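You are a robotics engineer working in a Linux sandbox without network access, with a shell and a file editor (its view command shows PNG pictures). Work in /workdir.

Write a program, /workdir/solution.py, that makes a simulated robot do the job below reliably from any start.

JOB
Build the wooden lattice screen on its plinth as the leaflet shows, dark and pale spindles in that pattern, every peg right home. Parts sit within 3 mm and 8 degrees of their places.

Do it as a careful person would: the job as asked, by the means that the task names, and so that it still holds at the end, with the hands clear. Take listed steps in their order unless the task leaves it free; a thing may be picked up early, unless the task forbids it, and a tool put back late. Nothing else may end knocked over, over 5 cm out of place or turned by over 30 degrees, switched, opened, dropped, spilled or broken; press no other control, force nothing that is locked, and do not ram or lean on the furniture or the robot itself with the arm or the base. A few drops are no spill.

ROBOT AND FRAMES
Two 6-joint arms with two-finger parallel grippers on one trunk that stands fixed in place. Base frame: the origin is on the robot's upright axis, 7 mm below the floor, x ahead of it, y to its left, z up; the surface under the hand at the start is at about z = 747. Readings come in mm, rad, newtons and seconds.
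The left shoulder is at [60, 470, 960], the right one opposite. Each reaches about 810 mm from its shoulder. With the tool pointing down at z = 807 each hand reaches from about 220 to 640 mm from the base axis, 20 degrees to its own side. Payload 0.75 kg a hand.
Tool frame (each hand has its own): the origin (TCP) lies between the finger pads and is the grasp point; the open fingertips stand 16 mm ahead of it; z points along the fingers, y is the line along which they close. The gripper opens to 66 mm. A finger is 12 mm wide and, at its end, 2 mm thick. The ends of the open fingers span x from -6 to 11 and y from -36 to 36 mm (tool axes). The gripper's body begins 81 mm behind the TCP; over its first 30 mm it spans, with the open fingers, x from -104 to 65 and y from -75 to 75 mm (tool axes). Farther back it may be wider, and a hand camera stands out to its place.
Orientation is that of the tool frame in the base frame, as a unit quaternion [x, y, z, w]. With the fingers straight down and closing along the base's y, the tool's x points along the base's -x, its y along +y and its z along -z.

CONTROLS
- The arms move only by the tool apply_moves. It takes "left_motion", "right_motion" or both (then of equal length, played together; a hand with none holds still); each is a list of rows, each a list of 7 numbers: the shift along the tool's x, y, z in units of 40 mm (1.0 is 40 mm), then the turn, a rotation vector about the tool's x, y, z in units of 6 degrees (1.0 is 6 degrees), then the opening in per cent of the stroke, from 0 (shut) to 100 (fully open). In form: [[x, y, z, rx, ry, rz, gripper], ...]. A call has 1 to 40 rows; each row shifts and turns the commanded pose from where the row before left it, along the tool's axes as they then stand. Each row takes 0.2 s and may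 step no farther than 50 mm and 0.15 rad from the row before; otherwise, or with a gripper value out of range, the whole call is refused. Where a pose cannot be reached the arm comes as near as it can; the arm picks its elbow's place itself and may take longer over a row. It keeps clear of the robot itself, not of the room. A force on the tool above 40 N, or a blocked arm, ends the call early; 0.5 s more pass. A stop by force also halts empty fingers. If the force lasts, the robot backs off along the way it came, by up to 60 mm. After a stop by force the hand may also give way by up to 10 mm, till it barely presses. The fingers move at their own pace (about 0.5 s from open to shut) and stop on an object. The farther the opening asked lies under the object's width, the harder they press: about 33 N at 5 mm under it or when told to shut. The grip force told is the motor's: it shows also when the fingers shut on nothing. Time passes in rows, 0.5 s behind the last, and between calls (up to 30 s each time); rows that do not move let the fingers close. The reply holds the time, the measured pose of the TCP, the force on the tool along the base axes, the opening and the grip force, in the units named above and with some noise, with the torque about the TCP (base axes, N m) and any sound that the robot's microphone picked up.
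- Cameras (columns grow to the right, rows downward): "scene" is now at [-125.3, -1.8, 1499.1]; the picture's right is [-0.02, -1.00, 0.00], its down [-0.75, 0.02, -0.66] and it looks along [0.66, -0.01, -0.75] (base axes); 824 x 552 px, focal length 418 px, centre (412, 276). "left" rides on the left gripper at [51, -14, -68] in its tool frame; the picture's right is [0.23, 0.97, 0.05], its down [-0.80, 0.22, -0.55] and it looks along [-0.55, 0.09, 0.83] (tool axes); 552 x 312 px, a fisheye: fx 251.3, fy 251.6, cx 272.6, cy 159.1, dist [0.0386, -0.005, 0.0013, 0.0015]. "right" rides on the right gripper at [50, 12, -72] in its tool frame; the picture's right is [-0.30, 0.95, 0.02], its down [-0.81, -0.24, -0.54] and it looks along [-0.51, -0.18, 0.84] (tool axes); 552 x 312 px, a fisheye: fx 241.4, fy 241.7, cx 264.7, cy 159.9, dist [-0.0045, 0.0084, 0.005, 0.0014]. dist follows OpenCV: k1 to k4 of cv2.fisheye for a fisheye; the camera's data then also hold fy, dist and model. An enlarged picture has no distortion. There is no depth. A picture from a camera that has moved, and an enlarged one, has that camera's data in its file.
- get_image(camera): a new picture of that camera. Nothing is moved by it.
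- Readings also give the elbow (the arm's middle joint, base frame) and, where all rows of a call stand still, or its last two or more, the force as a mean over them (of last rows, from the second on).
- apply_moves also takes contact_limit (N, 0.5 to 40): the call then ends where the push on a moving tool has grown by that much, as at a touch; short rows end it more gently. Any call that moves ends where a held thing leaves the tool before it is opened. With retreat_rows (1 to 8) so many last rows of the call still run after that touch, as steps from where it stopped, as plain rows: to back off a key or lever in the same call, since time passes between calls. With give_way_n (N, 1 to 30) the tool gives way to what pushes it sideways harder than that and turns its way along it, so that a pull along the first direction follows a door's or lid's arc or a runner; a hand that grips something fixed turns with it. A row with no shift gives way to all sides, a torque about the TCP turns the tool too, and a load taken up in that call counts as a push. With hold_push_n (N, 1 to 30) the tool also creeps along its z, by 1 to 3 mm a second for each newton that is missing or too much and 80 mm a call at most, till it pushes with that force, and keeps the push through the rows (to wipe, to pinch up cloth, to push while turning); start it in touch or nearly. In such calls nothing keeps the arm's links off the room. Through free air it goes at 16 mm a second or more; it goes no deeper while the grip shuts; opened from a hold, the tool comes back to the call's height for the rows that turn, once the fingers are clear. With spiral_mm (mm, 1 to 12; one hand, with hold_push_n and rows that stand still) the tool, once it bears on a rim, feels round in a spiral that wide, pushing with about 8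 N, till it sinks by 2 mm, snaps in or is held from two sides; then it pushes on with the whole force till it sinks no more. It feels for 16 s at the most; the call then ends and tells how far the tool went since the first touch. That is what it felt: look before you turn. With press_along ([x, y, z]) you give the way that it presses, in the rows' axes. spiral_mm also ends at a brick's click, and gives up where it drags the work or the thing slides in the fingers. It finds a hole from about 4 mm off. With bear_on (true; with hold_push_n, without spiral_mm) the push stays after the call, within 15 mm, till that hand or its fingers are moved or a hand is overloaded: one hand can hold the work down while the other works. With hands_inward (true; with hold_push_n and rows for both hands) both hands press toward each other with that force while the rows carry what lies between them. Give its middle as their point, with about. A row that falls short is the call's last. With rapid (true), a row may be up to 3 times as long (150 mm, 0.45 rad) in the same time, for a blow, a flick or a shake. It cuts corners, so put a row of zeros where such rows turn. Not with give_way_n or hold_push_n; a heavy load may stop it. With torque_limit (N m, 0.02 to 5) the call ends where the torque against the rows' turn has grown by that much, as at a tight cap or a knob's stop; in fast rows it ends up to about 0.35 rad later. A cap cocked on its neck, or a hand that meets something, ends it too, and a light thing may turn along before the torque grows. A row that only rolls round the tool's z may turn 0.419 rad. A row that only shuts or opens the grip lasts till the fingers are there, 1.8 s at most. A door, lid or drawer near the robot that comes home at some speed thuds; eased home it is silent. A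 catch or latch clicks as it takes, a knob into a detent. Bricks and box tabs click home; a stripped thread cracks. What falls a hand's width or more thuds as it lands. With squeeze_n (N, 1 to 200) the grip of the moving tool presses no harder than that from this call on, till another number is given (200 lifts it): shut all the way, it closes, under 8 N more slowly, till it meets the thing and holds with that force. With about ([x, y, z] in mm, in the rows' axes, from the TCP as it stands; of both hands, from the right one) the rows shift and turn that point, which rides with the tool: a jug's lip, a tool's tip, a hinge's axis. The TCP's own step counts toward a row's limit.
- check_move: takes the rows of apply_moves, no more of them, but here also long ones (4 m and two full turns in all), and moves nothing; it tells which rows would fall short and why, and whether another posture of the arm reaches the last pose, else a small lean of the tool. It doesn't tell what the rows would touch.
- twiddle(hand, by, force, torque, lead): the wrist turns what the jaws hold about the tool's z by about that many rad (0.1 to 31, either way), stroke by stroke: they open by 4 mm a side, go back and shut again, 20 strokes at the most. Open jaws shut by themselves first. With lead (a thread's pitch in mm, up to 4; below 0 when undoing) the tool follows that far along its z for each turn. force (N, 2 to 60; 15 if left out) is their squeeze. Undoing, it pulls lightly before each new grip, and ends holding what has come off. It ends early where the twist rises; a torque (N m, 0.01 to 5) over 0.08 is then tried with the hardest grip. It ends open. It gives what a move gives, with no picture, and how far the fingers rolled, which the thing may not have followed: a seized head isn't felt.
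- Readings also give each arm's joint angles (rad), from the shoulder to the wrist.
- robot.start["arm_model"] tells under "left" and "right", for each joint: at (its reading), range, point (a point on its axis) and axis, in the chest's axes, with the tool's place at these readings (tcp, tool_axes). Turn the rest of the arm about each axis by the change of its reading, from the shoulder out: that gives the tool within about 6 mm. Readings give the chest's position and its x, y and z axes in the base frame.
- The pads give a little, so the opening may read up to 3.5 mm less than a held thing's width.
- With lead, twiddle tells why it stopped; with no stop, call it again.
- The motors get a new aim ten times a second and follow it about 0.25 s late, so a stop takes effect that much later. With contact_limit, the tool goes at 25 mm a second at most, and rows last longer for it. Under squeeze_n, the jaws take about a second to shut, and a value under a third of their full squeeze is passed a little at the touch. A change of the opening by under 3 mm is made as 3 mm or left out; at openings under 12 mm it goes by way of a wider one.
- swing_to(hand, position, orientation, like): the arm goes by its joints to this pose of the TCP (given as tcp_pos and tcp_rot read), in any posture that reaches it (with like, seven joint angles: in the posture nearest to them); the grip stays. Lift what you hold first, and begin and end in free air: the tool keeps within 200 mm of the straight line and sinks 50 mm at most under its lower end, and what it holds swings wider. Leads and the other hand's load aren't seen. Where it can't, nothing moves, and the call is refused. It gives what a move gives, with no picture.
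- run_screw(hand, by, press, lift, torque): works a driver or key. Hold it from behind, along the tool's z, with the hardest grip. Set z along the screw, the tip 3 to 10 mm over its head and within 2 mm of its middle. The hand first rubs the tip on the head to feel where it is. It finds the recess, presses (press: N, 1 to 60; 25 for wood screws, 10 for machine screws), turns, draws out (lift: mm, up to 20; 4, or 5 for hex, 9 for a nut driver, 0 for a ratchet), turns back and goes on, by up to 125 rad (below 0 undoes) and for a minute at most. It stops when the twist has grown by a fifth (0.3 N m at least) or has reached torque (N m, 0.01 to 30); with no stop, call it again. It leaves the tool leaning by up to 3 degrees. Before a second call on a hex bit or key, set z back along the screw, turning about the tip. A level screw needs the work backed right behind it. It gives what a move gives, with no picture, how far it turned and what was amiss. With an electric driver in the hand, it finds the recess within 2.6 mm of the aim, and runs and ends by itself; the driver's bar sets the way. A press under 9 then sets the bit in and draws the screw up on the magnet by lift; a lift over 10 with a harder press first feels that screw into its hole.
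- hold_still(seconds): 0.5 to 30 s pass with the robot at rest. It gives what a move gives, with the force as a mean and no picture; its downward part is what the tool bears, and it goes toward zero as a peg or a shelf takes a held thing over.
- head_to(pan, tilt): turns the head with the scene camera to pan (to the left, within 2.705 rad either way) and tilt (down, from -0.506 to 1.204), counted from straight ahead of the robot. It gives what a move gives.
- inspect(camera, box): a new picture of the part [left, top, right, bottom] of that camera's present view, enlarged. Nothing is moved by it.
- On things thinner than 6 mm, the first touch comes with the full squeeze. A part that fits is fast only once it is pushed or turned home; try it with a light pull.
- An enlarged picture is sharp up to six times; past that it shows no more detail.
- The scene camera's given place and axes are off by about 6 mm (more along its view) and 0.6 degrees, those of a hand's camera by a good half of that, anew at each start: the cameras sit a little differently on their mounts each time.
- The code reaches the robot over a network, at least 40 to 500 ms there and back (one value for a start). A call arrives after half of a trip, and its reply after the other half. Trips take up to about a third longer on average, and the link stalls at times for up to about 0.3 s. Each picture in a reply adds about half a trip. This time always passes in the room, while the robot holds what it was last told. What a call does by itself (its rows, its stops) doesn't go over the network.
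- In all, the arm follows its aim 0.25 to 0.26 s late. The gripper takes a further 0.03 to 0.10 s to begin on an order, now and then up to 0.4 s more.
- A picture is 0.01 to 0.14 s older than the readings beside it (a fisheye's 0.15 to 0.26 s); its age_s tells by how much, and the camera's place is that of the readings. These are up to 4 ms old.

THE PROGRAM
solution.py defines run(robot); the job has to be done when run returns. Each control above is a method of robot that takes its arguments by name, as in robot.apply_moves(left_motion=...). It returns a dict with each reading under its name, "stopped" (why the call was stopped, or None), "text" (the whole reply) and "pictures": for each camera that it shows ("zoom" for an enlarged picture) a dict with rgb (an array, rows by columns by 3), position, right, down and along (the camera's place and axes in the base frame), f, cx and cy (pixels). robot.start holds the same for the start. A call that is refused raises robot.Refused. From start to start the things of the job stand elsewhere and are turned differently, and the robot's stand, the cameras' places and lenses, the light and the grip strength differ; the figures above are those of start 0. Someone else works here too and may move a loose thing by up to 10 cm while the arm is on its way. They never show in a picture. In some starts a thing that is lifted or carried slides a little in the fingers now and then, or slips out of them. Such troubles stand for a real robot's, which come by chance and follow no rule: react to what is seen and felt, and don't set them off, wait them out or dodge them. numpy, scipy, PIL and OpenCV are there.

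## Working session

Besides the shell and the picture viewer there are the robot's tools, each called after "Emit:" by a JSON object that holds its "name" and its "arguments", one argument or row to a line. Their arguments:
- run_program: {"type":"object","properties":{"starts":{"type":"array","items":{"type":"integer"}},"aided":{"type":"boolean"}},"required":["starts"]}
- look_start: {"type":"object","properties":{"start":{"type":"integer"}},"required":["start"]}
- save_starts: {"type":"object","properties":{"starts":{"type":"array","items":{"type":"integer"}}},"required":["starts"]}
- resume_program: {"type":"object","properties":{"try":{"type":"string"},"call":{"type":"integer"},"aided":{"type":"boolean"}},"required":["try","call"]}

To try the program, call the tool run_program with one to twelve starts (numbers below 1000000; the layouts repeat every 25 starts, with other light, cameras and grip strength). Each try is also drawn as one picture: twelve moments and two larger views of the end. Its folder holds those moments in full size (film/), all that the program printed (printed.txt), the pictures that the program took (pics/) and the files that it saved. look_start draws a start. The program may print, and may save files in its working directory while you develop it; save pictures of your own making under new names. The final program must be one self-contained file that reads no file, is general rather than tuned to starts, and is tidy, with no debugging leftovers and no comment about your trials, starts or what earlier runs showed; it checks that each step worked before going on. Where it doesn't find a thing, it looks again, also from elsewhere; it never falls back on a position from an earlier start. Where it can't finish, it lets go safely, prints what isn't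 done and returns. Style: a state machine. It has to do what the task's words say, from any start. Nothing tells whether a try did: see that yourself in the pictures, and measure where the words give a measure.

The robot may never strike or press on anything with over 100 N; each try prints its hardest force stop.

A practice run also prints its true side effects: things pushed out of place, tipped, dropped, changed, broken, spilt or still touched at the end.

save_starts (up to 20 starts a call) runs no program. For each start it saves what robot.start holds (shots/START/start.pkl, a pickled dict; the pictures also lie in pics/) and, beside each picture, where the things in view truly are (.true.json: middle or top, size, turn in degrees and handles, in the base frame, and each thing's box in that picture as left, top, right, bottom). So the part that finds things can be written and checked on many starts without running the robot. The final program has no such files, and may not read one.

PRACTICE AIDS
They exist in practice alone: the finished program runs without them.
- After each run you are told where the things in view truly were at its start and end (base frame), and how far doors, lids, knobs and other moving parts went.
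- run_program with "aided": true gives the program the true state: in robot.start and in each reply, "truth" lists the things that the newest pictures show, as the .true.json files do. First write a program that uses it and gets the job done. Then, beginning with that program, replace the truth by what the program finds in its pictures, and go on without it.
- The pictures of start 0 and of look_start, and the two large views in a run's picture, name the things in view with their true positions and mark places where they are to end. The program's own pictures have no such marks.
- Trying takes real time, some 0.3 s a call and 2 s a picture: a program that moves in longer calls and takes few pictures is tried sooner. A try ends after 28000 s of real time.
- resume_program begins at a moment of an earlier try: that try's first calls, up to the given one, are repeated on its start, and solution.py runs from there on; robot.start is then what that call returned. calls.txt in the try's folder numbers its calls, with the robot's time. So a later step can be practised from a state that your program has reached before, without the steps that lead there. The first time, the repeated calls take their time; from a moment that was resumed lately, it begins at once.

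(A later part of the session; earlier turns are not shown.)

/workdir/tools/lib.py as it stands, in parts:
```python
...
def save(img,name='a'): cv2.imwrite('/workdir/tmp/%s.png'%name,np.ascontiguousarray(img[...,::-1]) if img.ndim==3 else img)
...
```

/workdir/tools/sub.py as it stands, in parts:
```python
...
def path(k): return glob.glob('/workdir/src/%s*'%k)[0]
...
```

View /workdir/tmp/a.png

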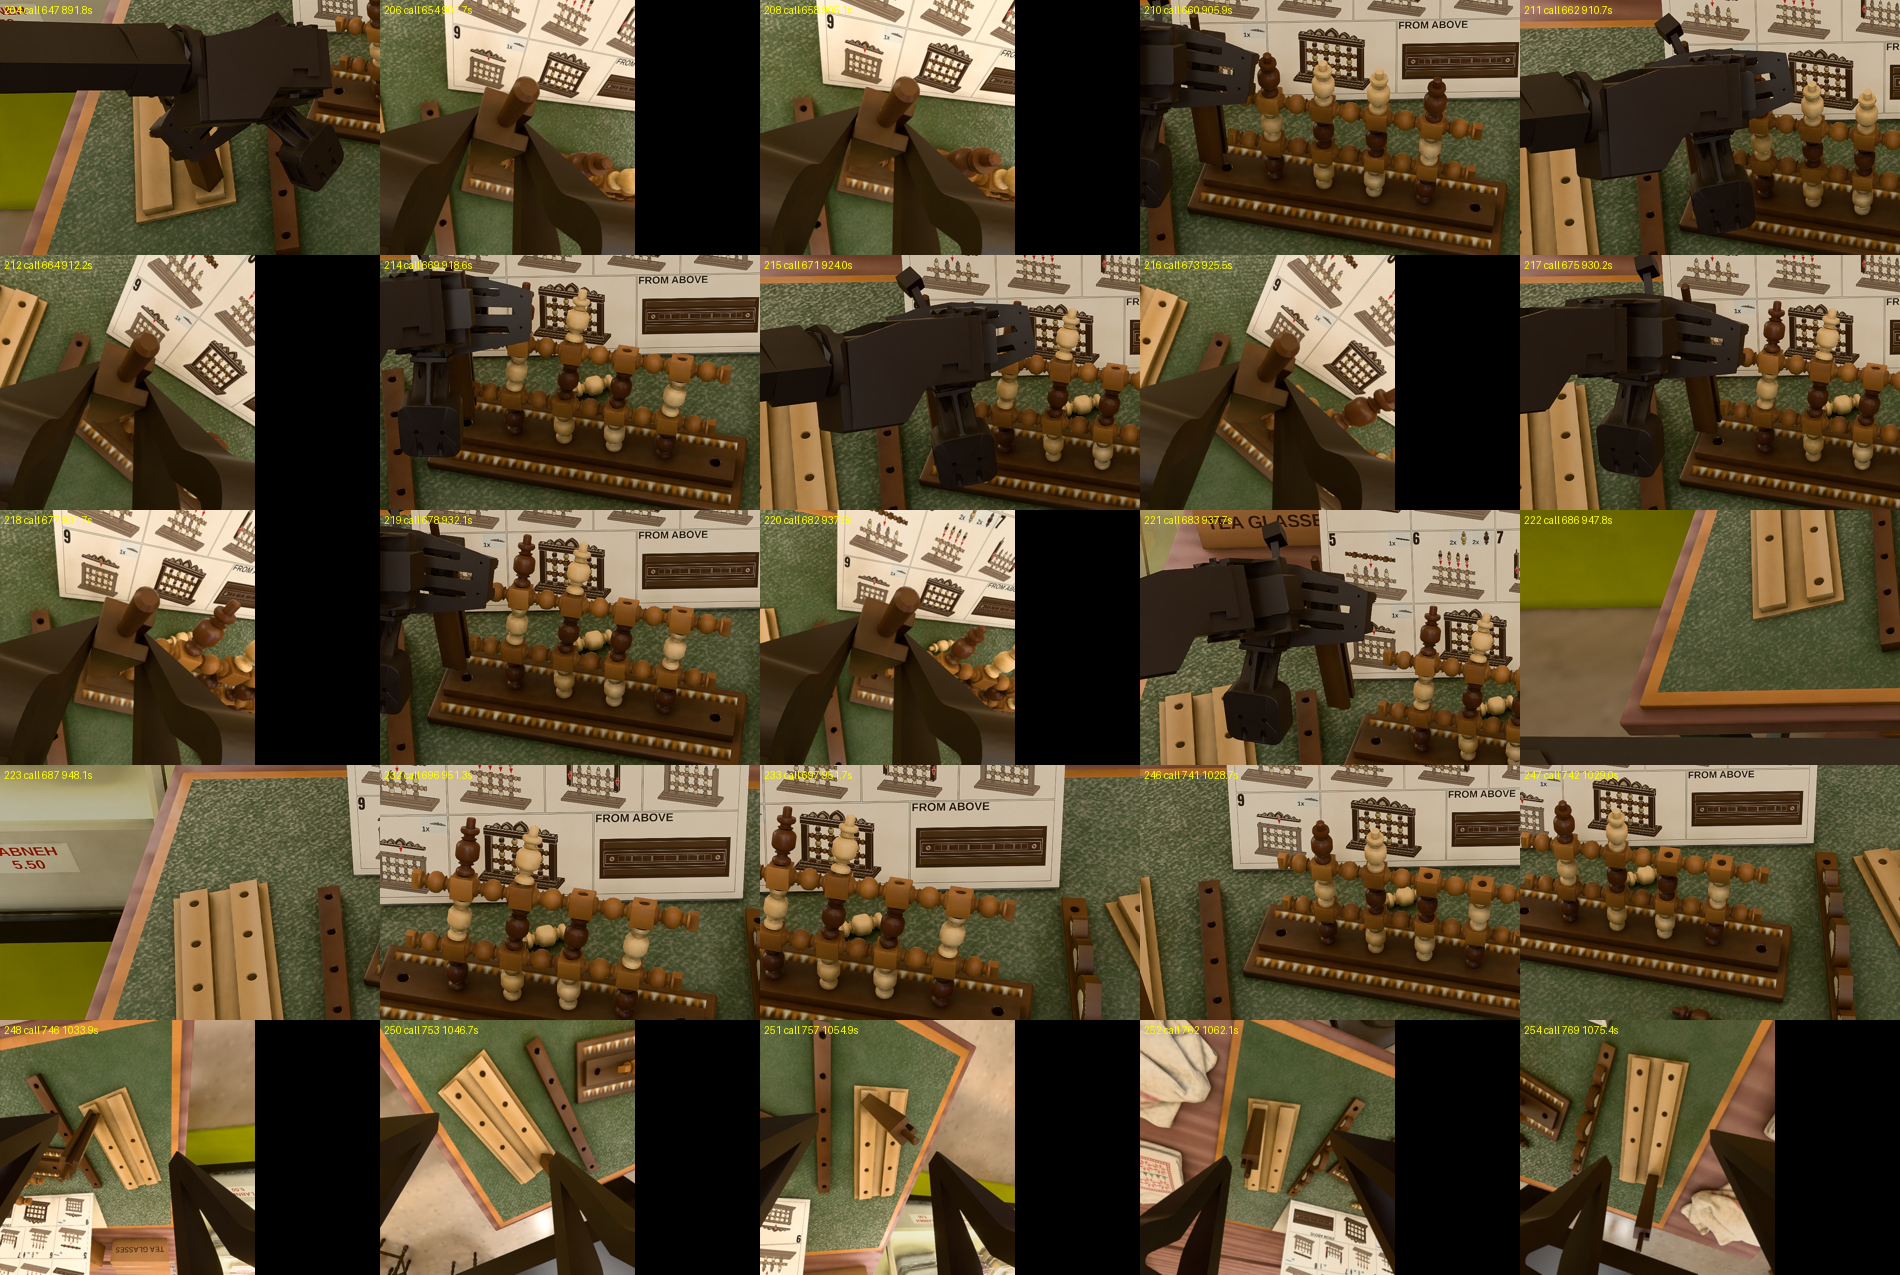

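```bash
cd /workdir && sed -n 650,680p runs/043_start96/calls.txt | tr '\n' ';'; python3 - <<'E'
from PIL import Image
import numpy as np,glob,os
fs=sorted(glob.glob('runs/043_start96/pics/*_zoom.png'),key=lambda f:int(os.path.basename(f).split('_')[0]))
W=Image.new('RGB',(1656,1104))
g=lambda i:Image.fromarray(((np.array(Image.open(fs[i]).convert('RGB'))/255.)**0.6*255).astype('uint8'))
W.paste(g(213),(0,0));W.paste(g(214),(828,0))
for k,i in enumerate((208,212,216)): W.paste(g(i),(552*k,552))
W.save('tmp/a.png'); print(fs[212],fs[213])
E
ls runs/043_start96/pics | grep -c json; cat $(ls runs/043_start96/pics/*_zoom.json | head -1)
```

```text
650 899.1 s apply_moves;651 900.1 s swing_to;652 900.3 s inspect;653 901.6 s hold_still;654 901.7 s inspect;655 903.5 s apply_moves;656 903.7 s inspect;657 905.0 s hold_still;658 905.1 s inspect;659 905.5 s inspect;660 905.9 s inspect;661 910.5 s apply_moves;662 910.7 s inspect;663 912.0 s hold_still;664 912.2 s inspect;665 912.6 s inspect;666 914.4 s apply_moves;667 916.3 s apply_moves;668 918.4 s apply_moves;669 918.6 s inspect;670 923.9 s apply_moves;671 924.0 s inspect;672 925.4 s hold_still;673 925.5 s inspect;674 930.0 s apply_moves;675 930.2 s inspect;676 931.5 s hold_still;677 931.7 s inspect;678 932.1 s inspect;679 934.4 s apply_moves;680 936.1 s apply_moves;runs/043_start96/pics/713_zoom.png runs/043_start96/pics/714_zoom.png
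350
{"position": [-123.4, 0.1, 1501.9], "right": [0.0012, -1.0, 0.0], "down": [-0.7316, -0.0009, -0.6817], "along": [0.6817, 0.0008, -0.7316], "f": 1675.8, "cx": 1093.2, "cy": -83.2, "age_s": 0.086}
```

View /workdir/tmp/a.png

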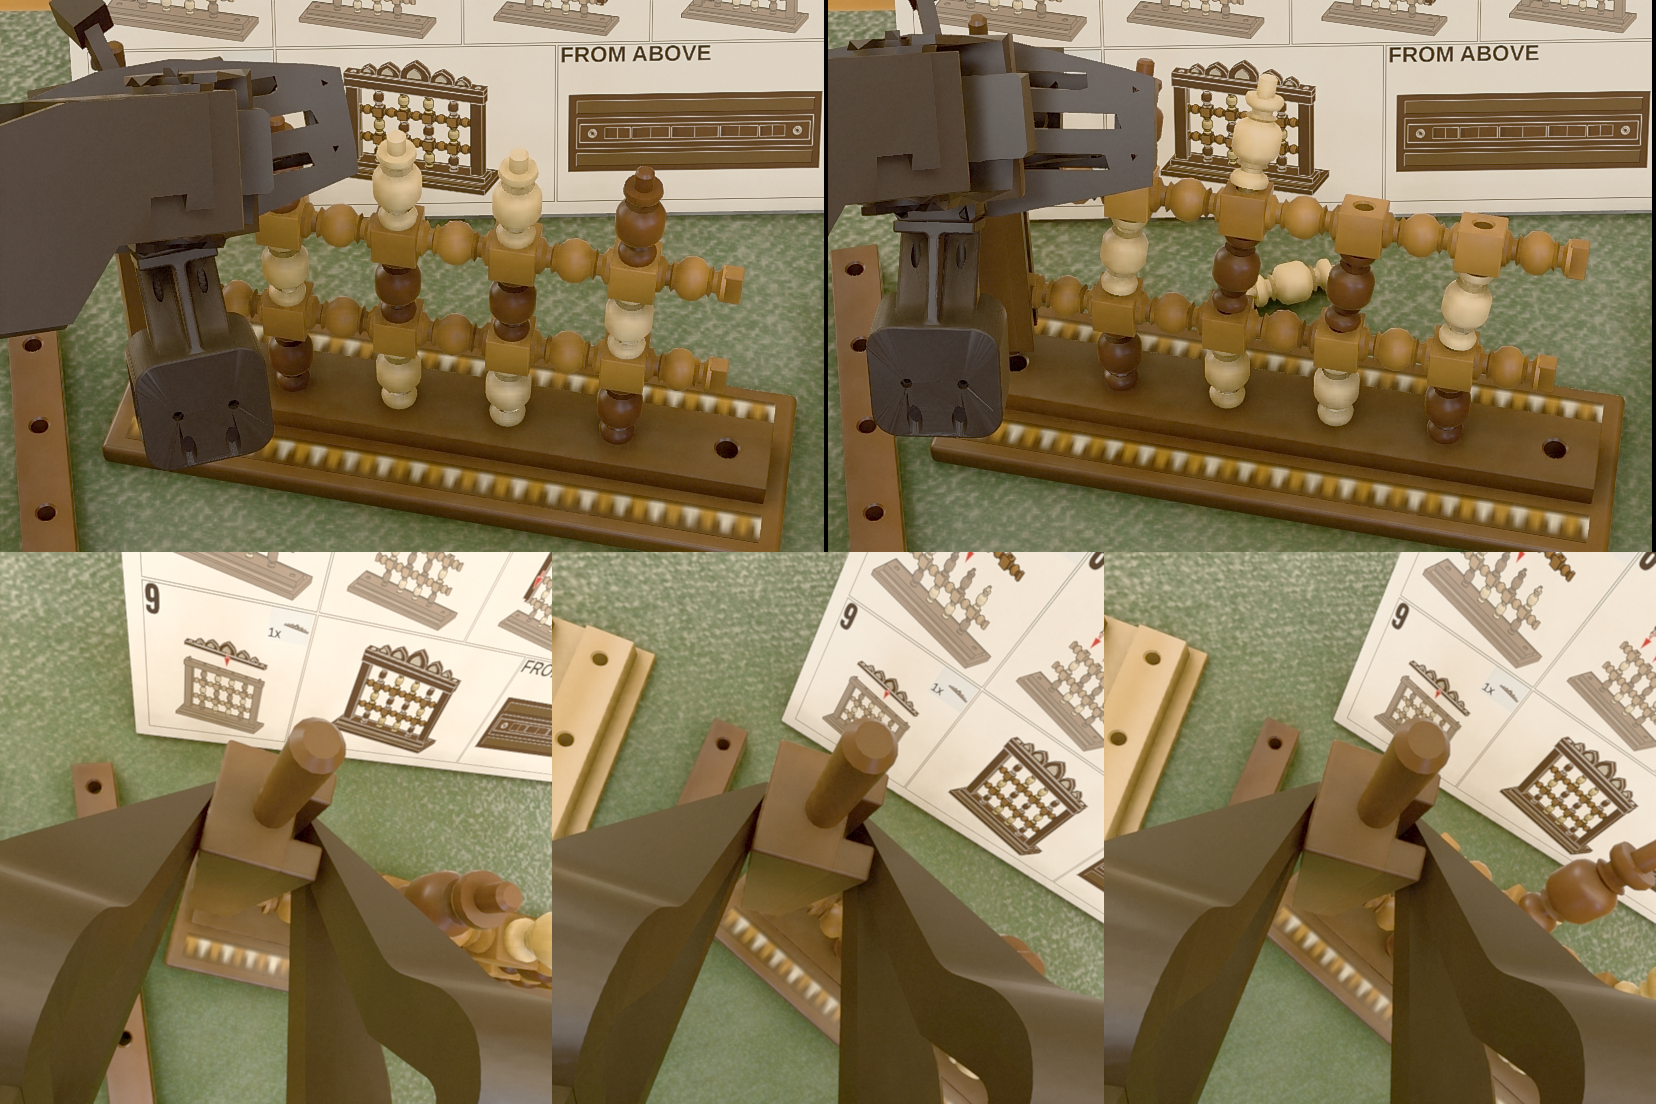

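```bash
cd /workdir && cmp solution.py final_v12.py && echo same && python3 -m py_compile solution.py && echo compiles && wc -l solution.py && awk 'length>120' solution.py | wc -l && grep -nE "open\(|truth|pickle|imwrite|\.save\(|np\.load|imread|TODO|DEBUG|debug" solution.py | head; grep -nE "^import|^from" solution.py; grep -niE "start [0-9]|run [0-9]|trial|earlier run" solution.py | head; ls -t | head -20
```

```text
same
compiles
2736 solution.py
0
5:import functools
6:import itertools
8:import cv2
9:import numpy as np
__pycache__
tmp
runs
src_v12
final_v12.py
ds
solution.py
tools
exp
src
src_v11
src_v10
src_v9
src_v8
src_v7b
src_v7
src_v6
src_v5
src_v4
```

```bash
cd /workdir && sed -n 1,40p solution.py && echo ... && tail -60 solution.py
```

```text
"""Builds the wooden lattice screen on its plinth, as its leaflet shows.

Lengths are in mm, angles in rad unless said otherwise; poses are 4 x 4 frames in the base frame.
"""
import functools
import itertools

import cv2
import numpy as np

cv2.setNumThreads(1)

UP = np.array([0.0, 0.0, 1.0])


class Setback(Exception):
    """A step did not work; it may be tried again."""


# ---------------------------------------------------------------- geometry

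def unit(v):
    v = np.asarray(v, float)
    return v / (np.linalg.norm(v, axis=-1, keepdims=True) + 1e-12)


def norm(v):
    return np.linalg.norm(v, axis=-1)


def turn(vector):
    """The rotation matrix of a rotation vector."""
    return cv2.Rodrigues(np.array(vector, float))[0]


def turn_of(matrix):
    """The rotation vector of a rotation matrix."""
    skew = 0.5 * np.array([matrix[2, 1] - matrix[1, 2], matrix[0, 2] - matrix[2, 0], matrix[1, 0] - matrix[0, 1]])
    if np.trace(matrix) > 2.9999:
        return skew
...
                self.job.give = give
                return self.carry
        return self.put_back

    def put_back(self):
        """Takes the part back to where it came from."""
        arm, take = self.arm, self.job.take
        tool = nearest_twin(take.thing, take.tool @ self.grip) @ inverse(self.grip)
        tool = take.tool if arm.reach(tool) is None else tool
        self.bench.travel(arm, arm.nearest_posture(shifted(tool, 42 * UP), take.joints), self.load)
        arm.glide(tool, 4, False)
        self.let_go(take)
        return self.recover

    def straighten(self):
        """Takes a leaning lattice by its last part, and sets it upright."""
        bench, place = self.bench, self.bench.built[-1]
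        things = [thing for thing in bench.things if thing is not place]
        job = Transfer(bench.arms, bench.leaning[-1:], [place], things, self.shunned)
        if job.take is None:
            return self.give_up
        self.job, self.arm = job, job.take.arm
        self.approach()
        self.grasp()
        self.bring(2 * UP, 3, free=False)
        self.bring(-0.5 * UP, 2, free=False)
        bench.leaning = []
        self.release()
        return self.review

    def search(self):
        """Looks again for a part that is missing or cannot be got at, each time from other places."""
        bench = self.bench
        if self.searches == len(SEARCH_SPOTS):
            return self.give_up
        spot, self.searches = SEARCH_SPOTS[self.searches], self.searches + 1
        views = [view for arm in bench.arms for view in bench.views_round(arm, bench.on_side(arm, spot))]
        bench.find_loose(bench.mosaic(bench.mat.pose), views)
        return self.choose

    def finish(self):
        for arm in self.bench.arms:
            self.bench.park(arm)
        print("The lattice screen is built.")

    def give_up(self):
        """Lets go safely, and tells what is not done."""
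        try:
            if self.grip is not None:
                self.lift_clear()
                self.put_back()
            for arm in self.bench.arms if self.bench.fixtures else []:
                self.bench.park(arm)
        except (Setback, self.bench.robot.Refused) as setback:
            print(f"While letting go: {setback}.")
        print("The screen is not finished. Not in place:", ", ".join(map(str, self.to_do)) or "any part")


def run(robot):
    Builder(robot).run()
```

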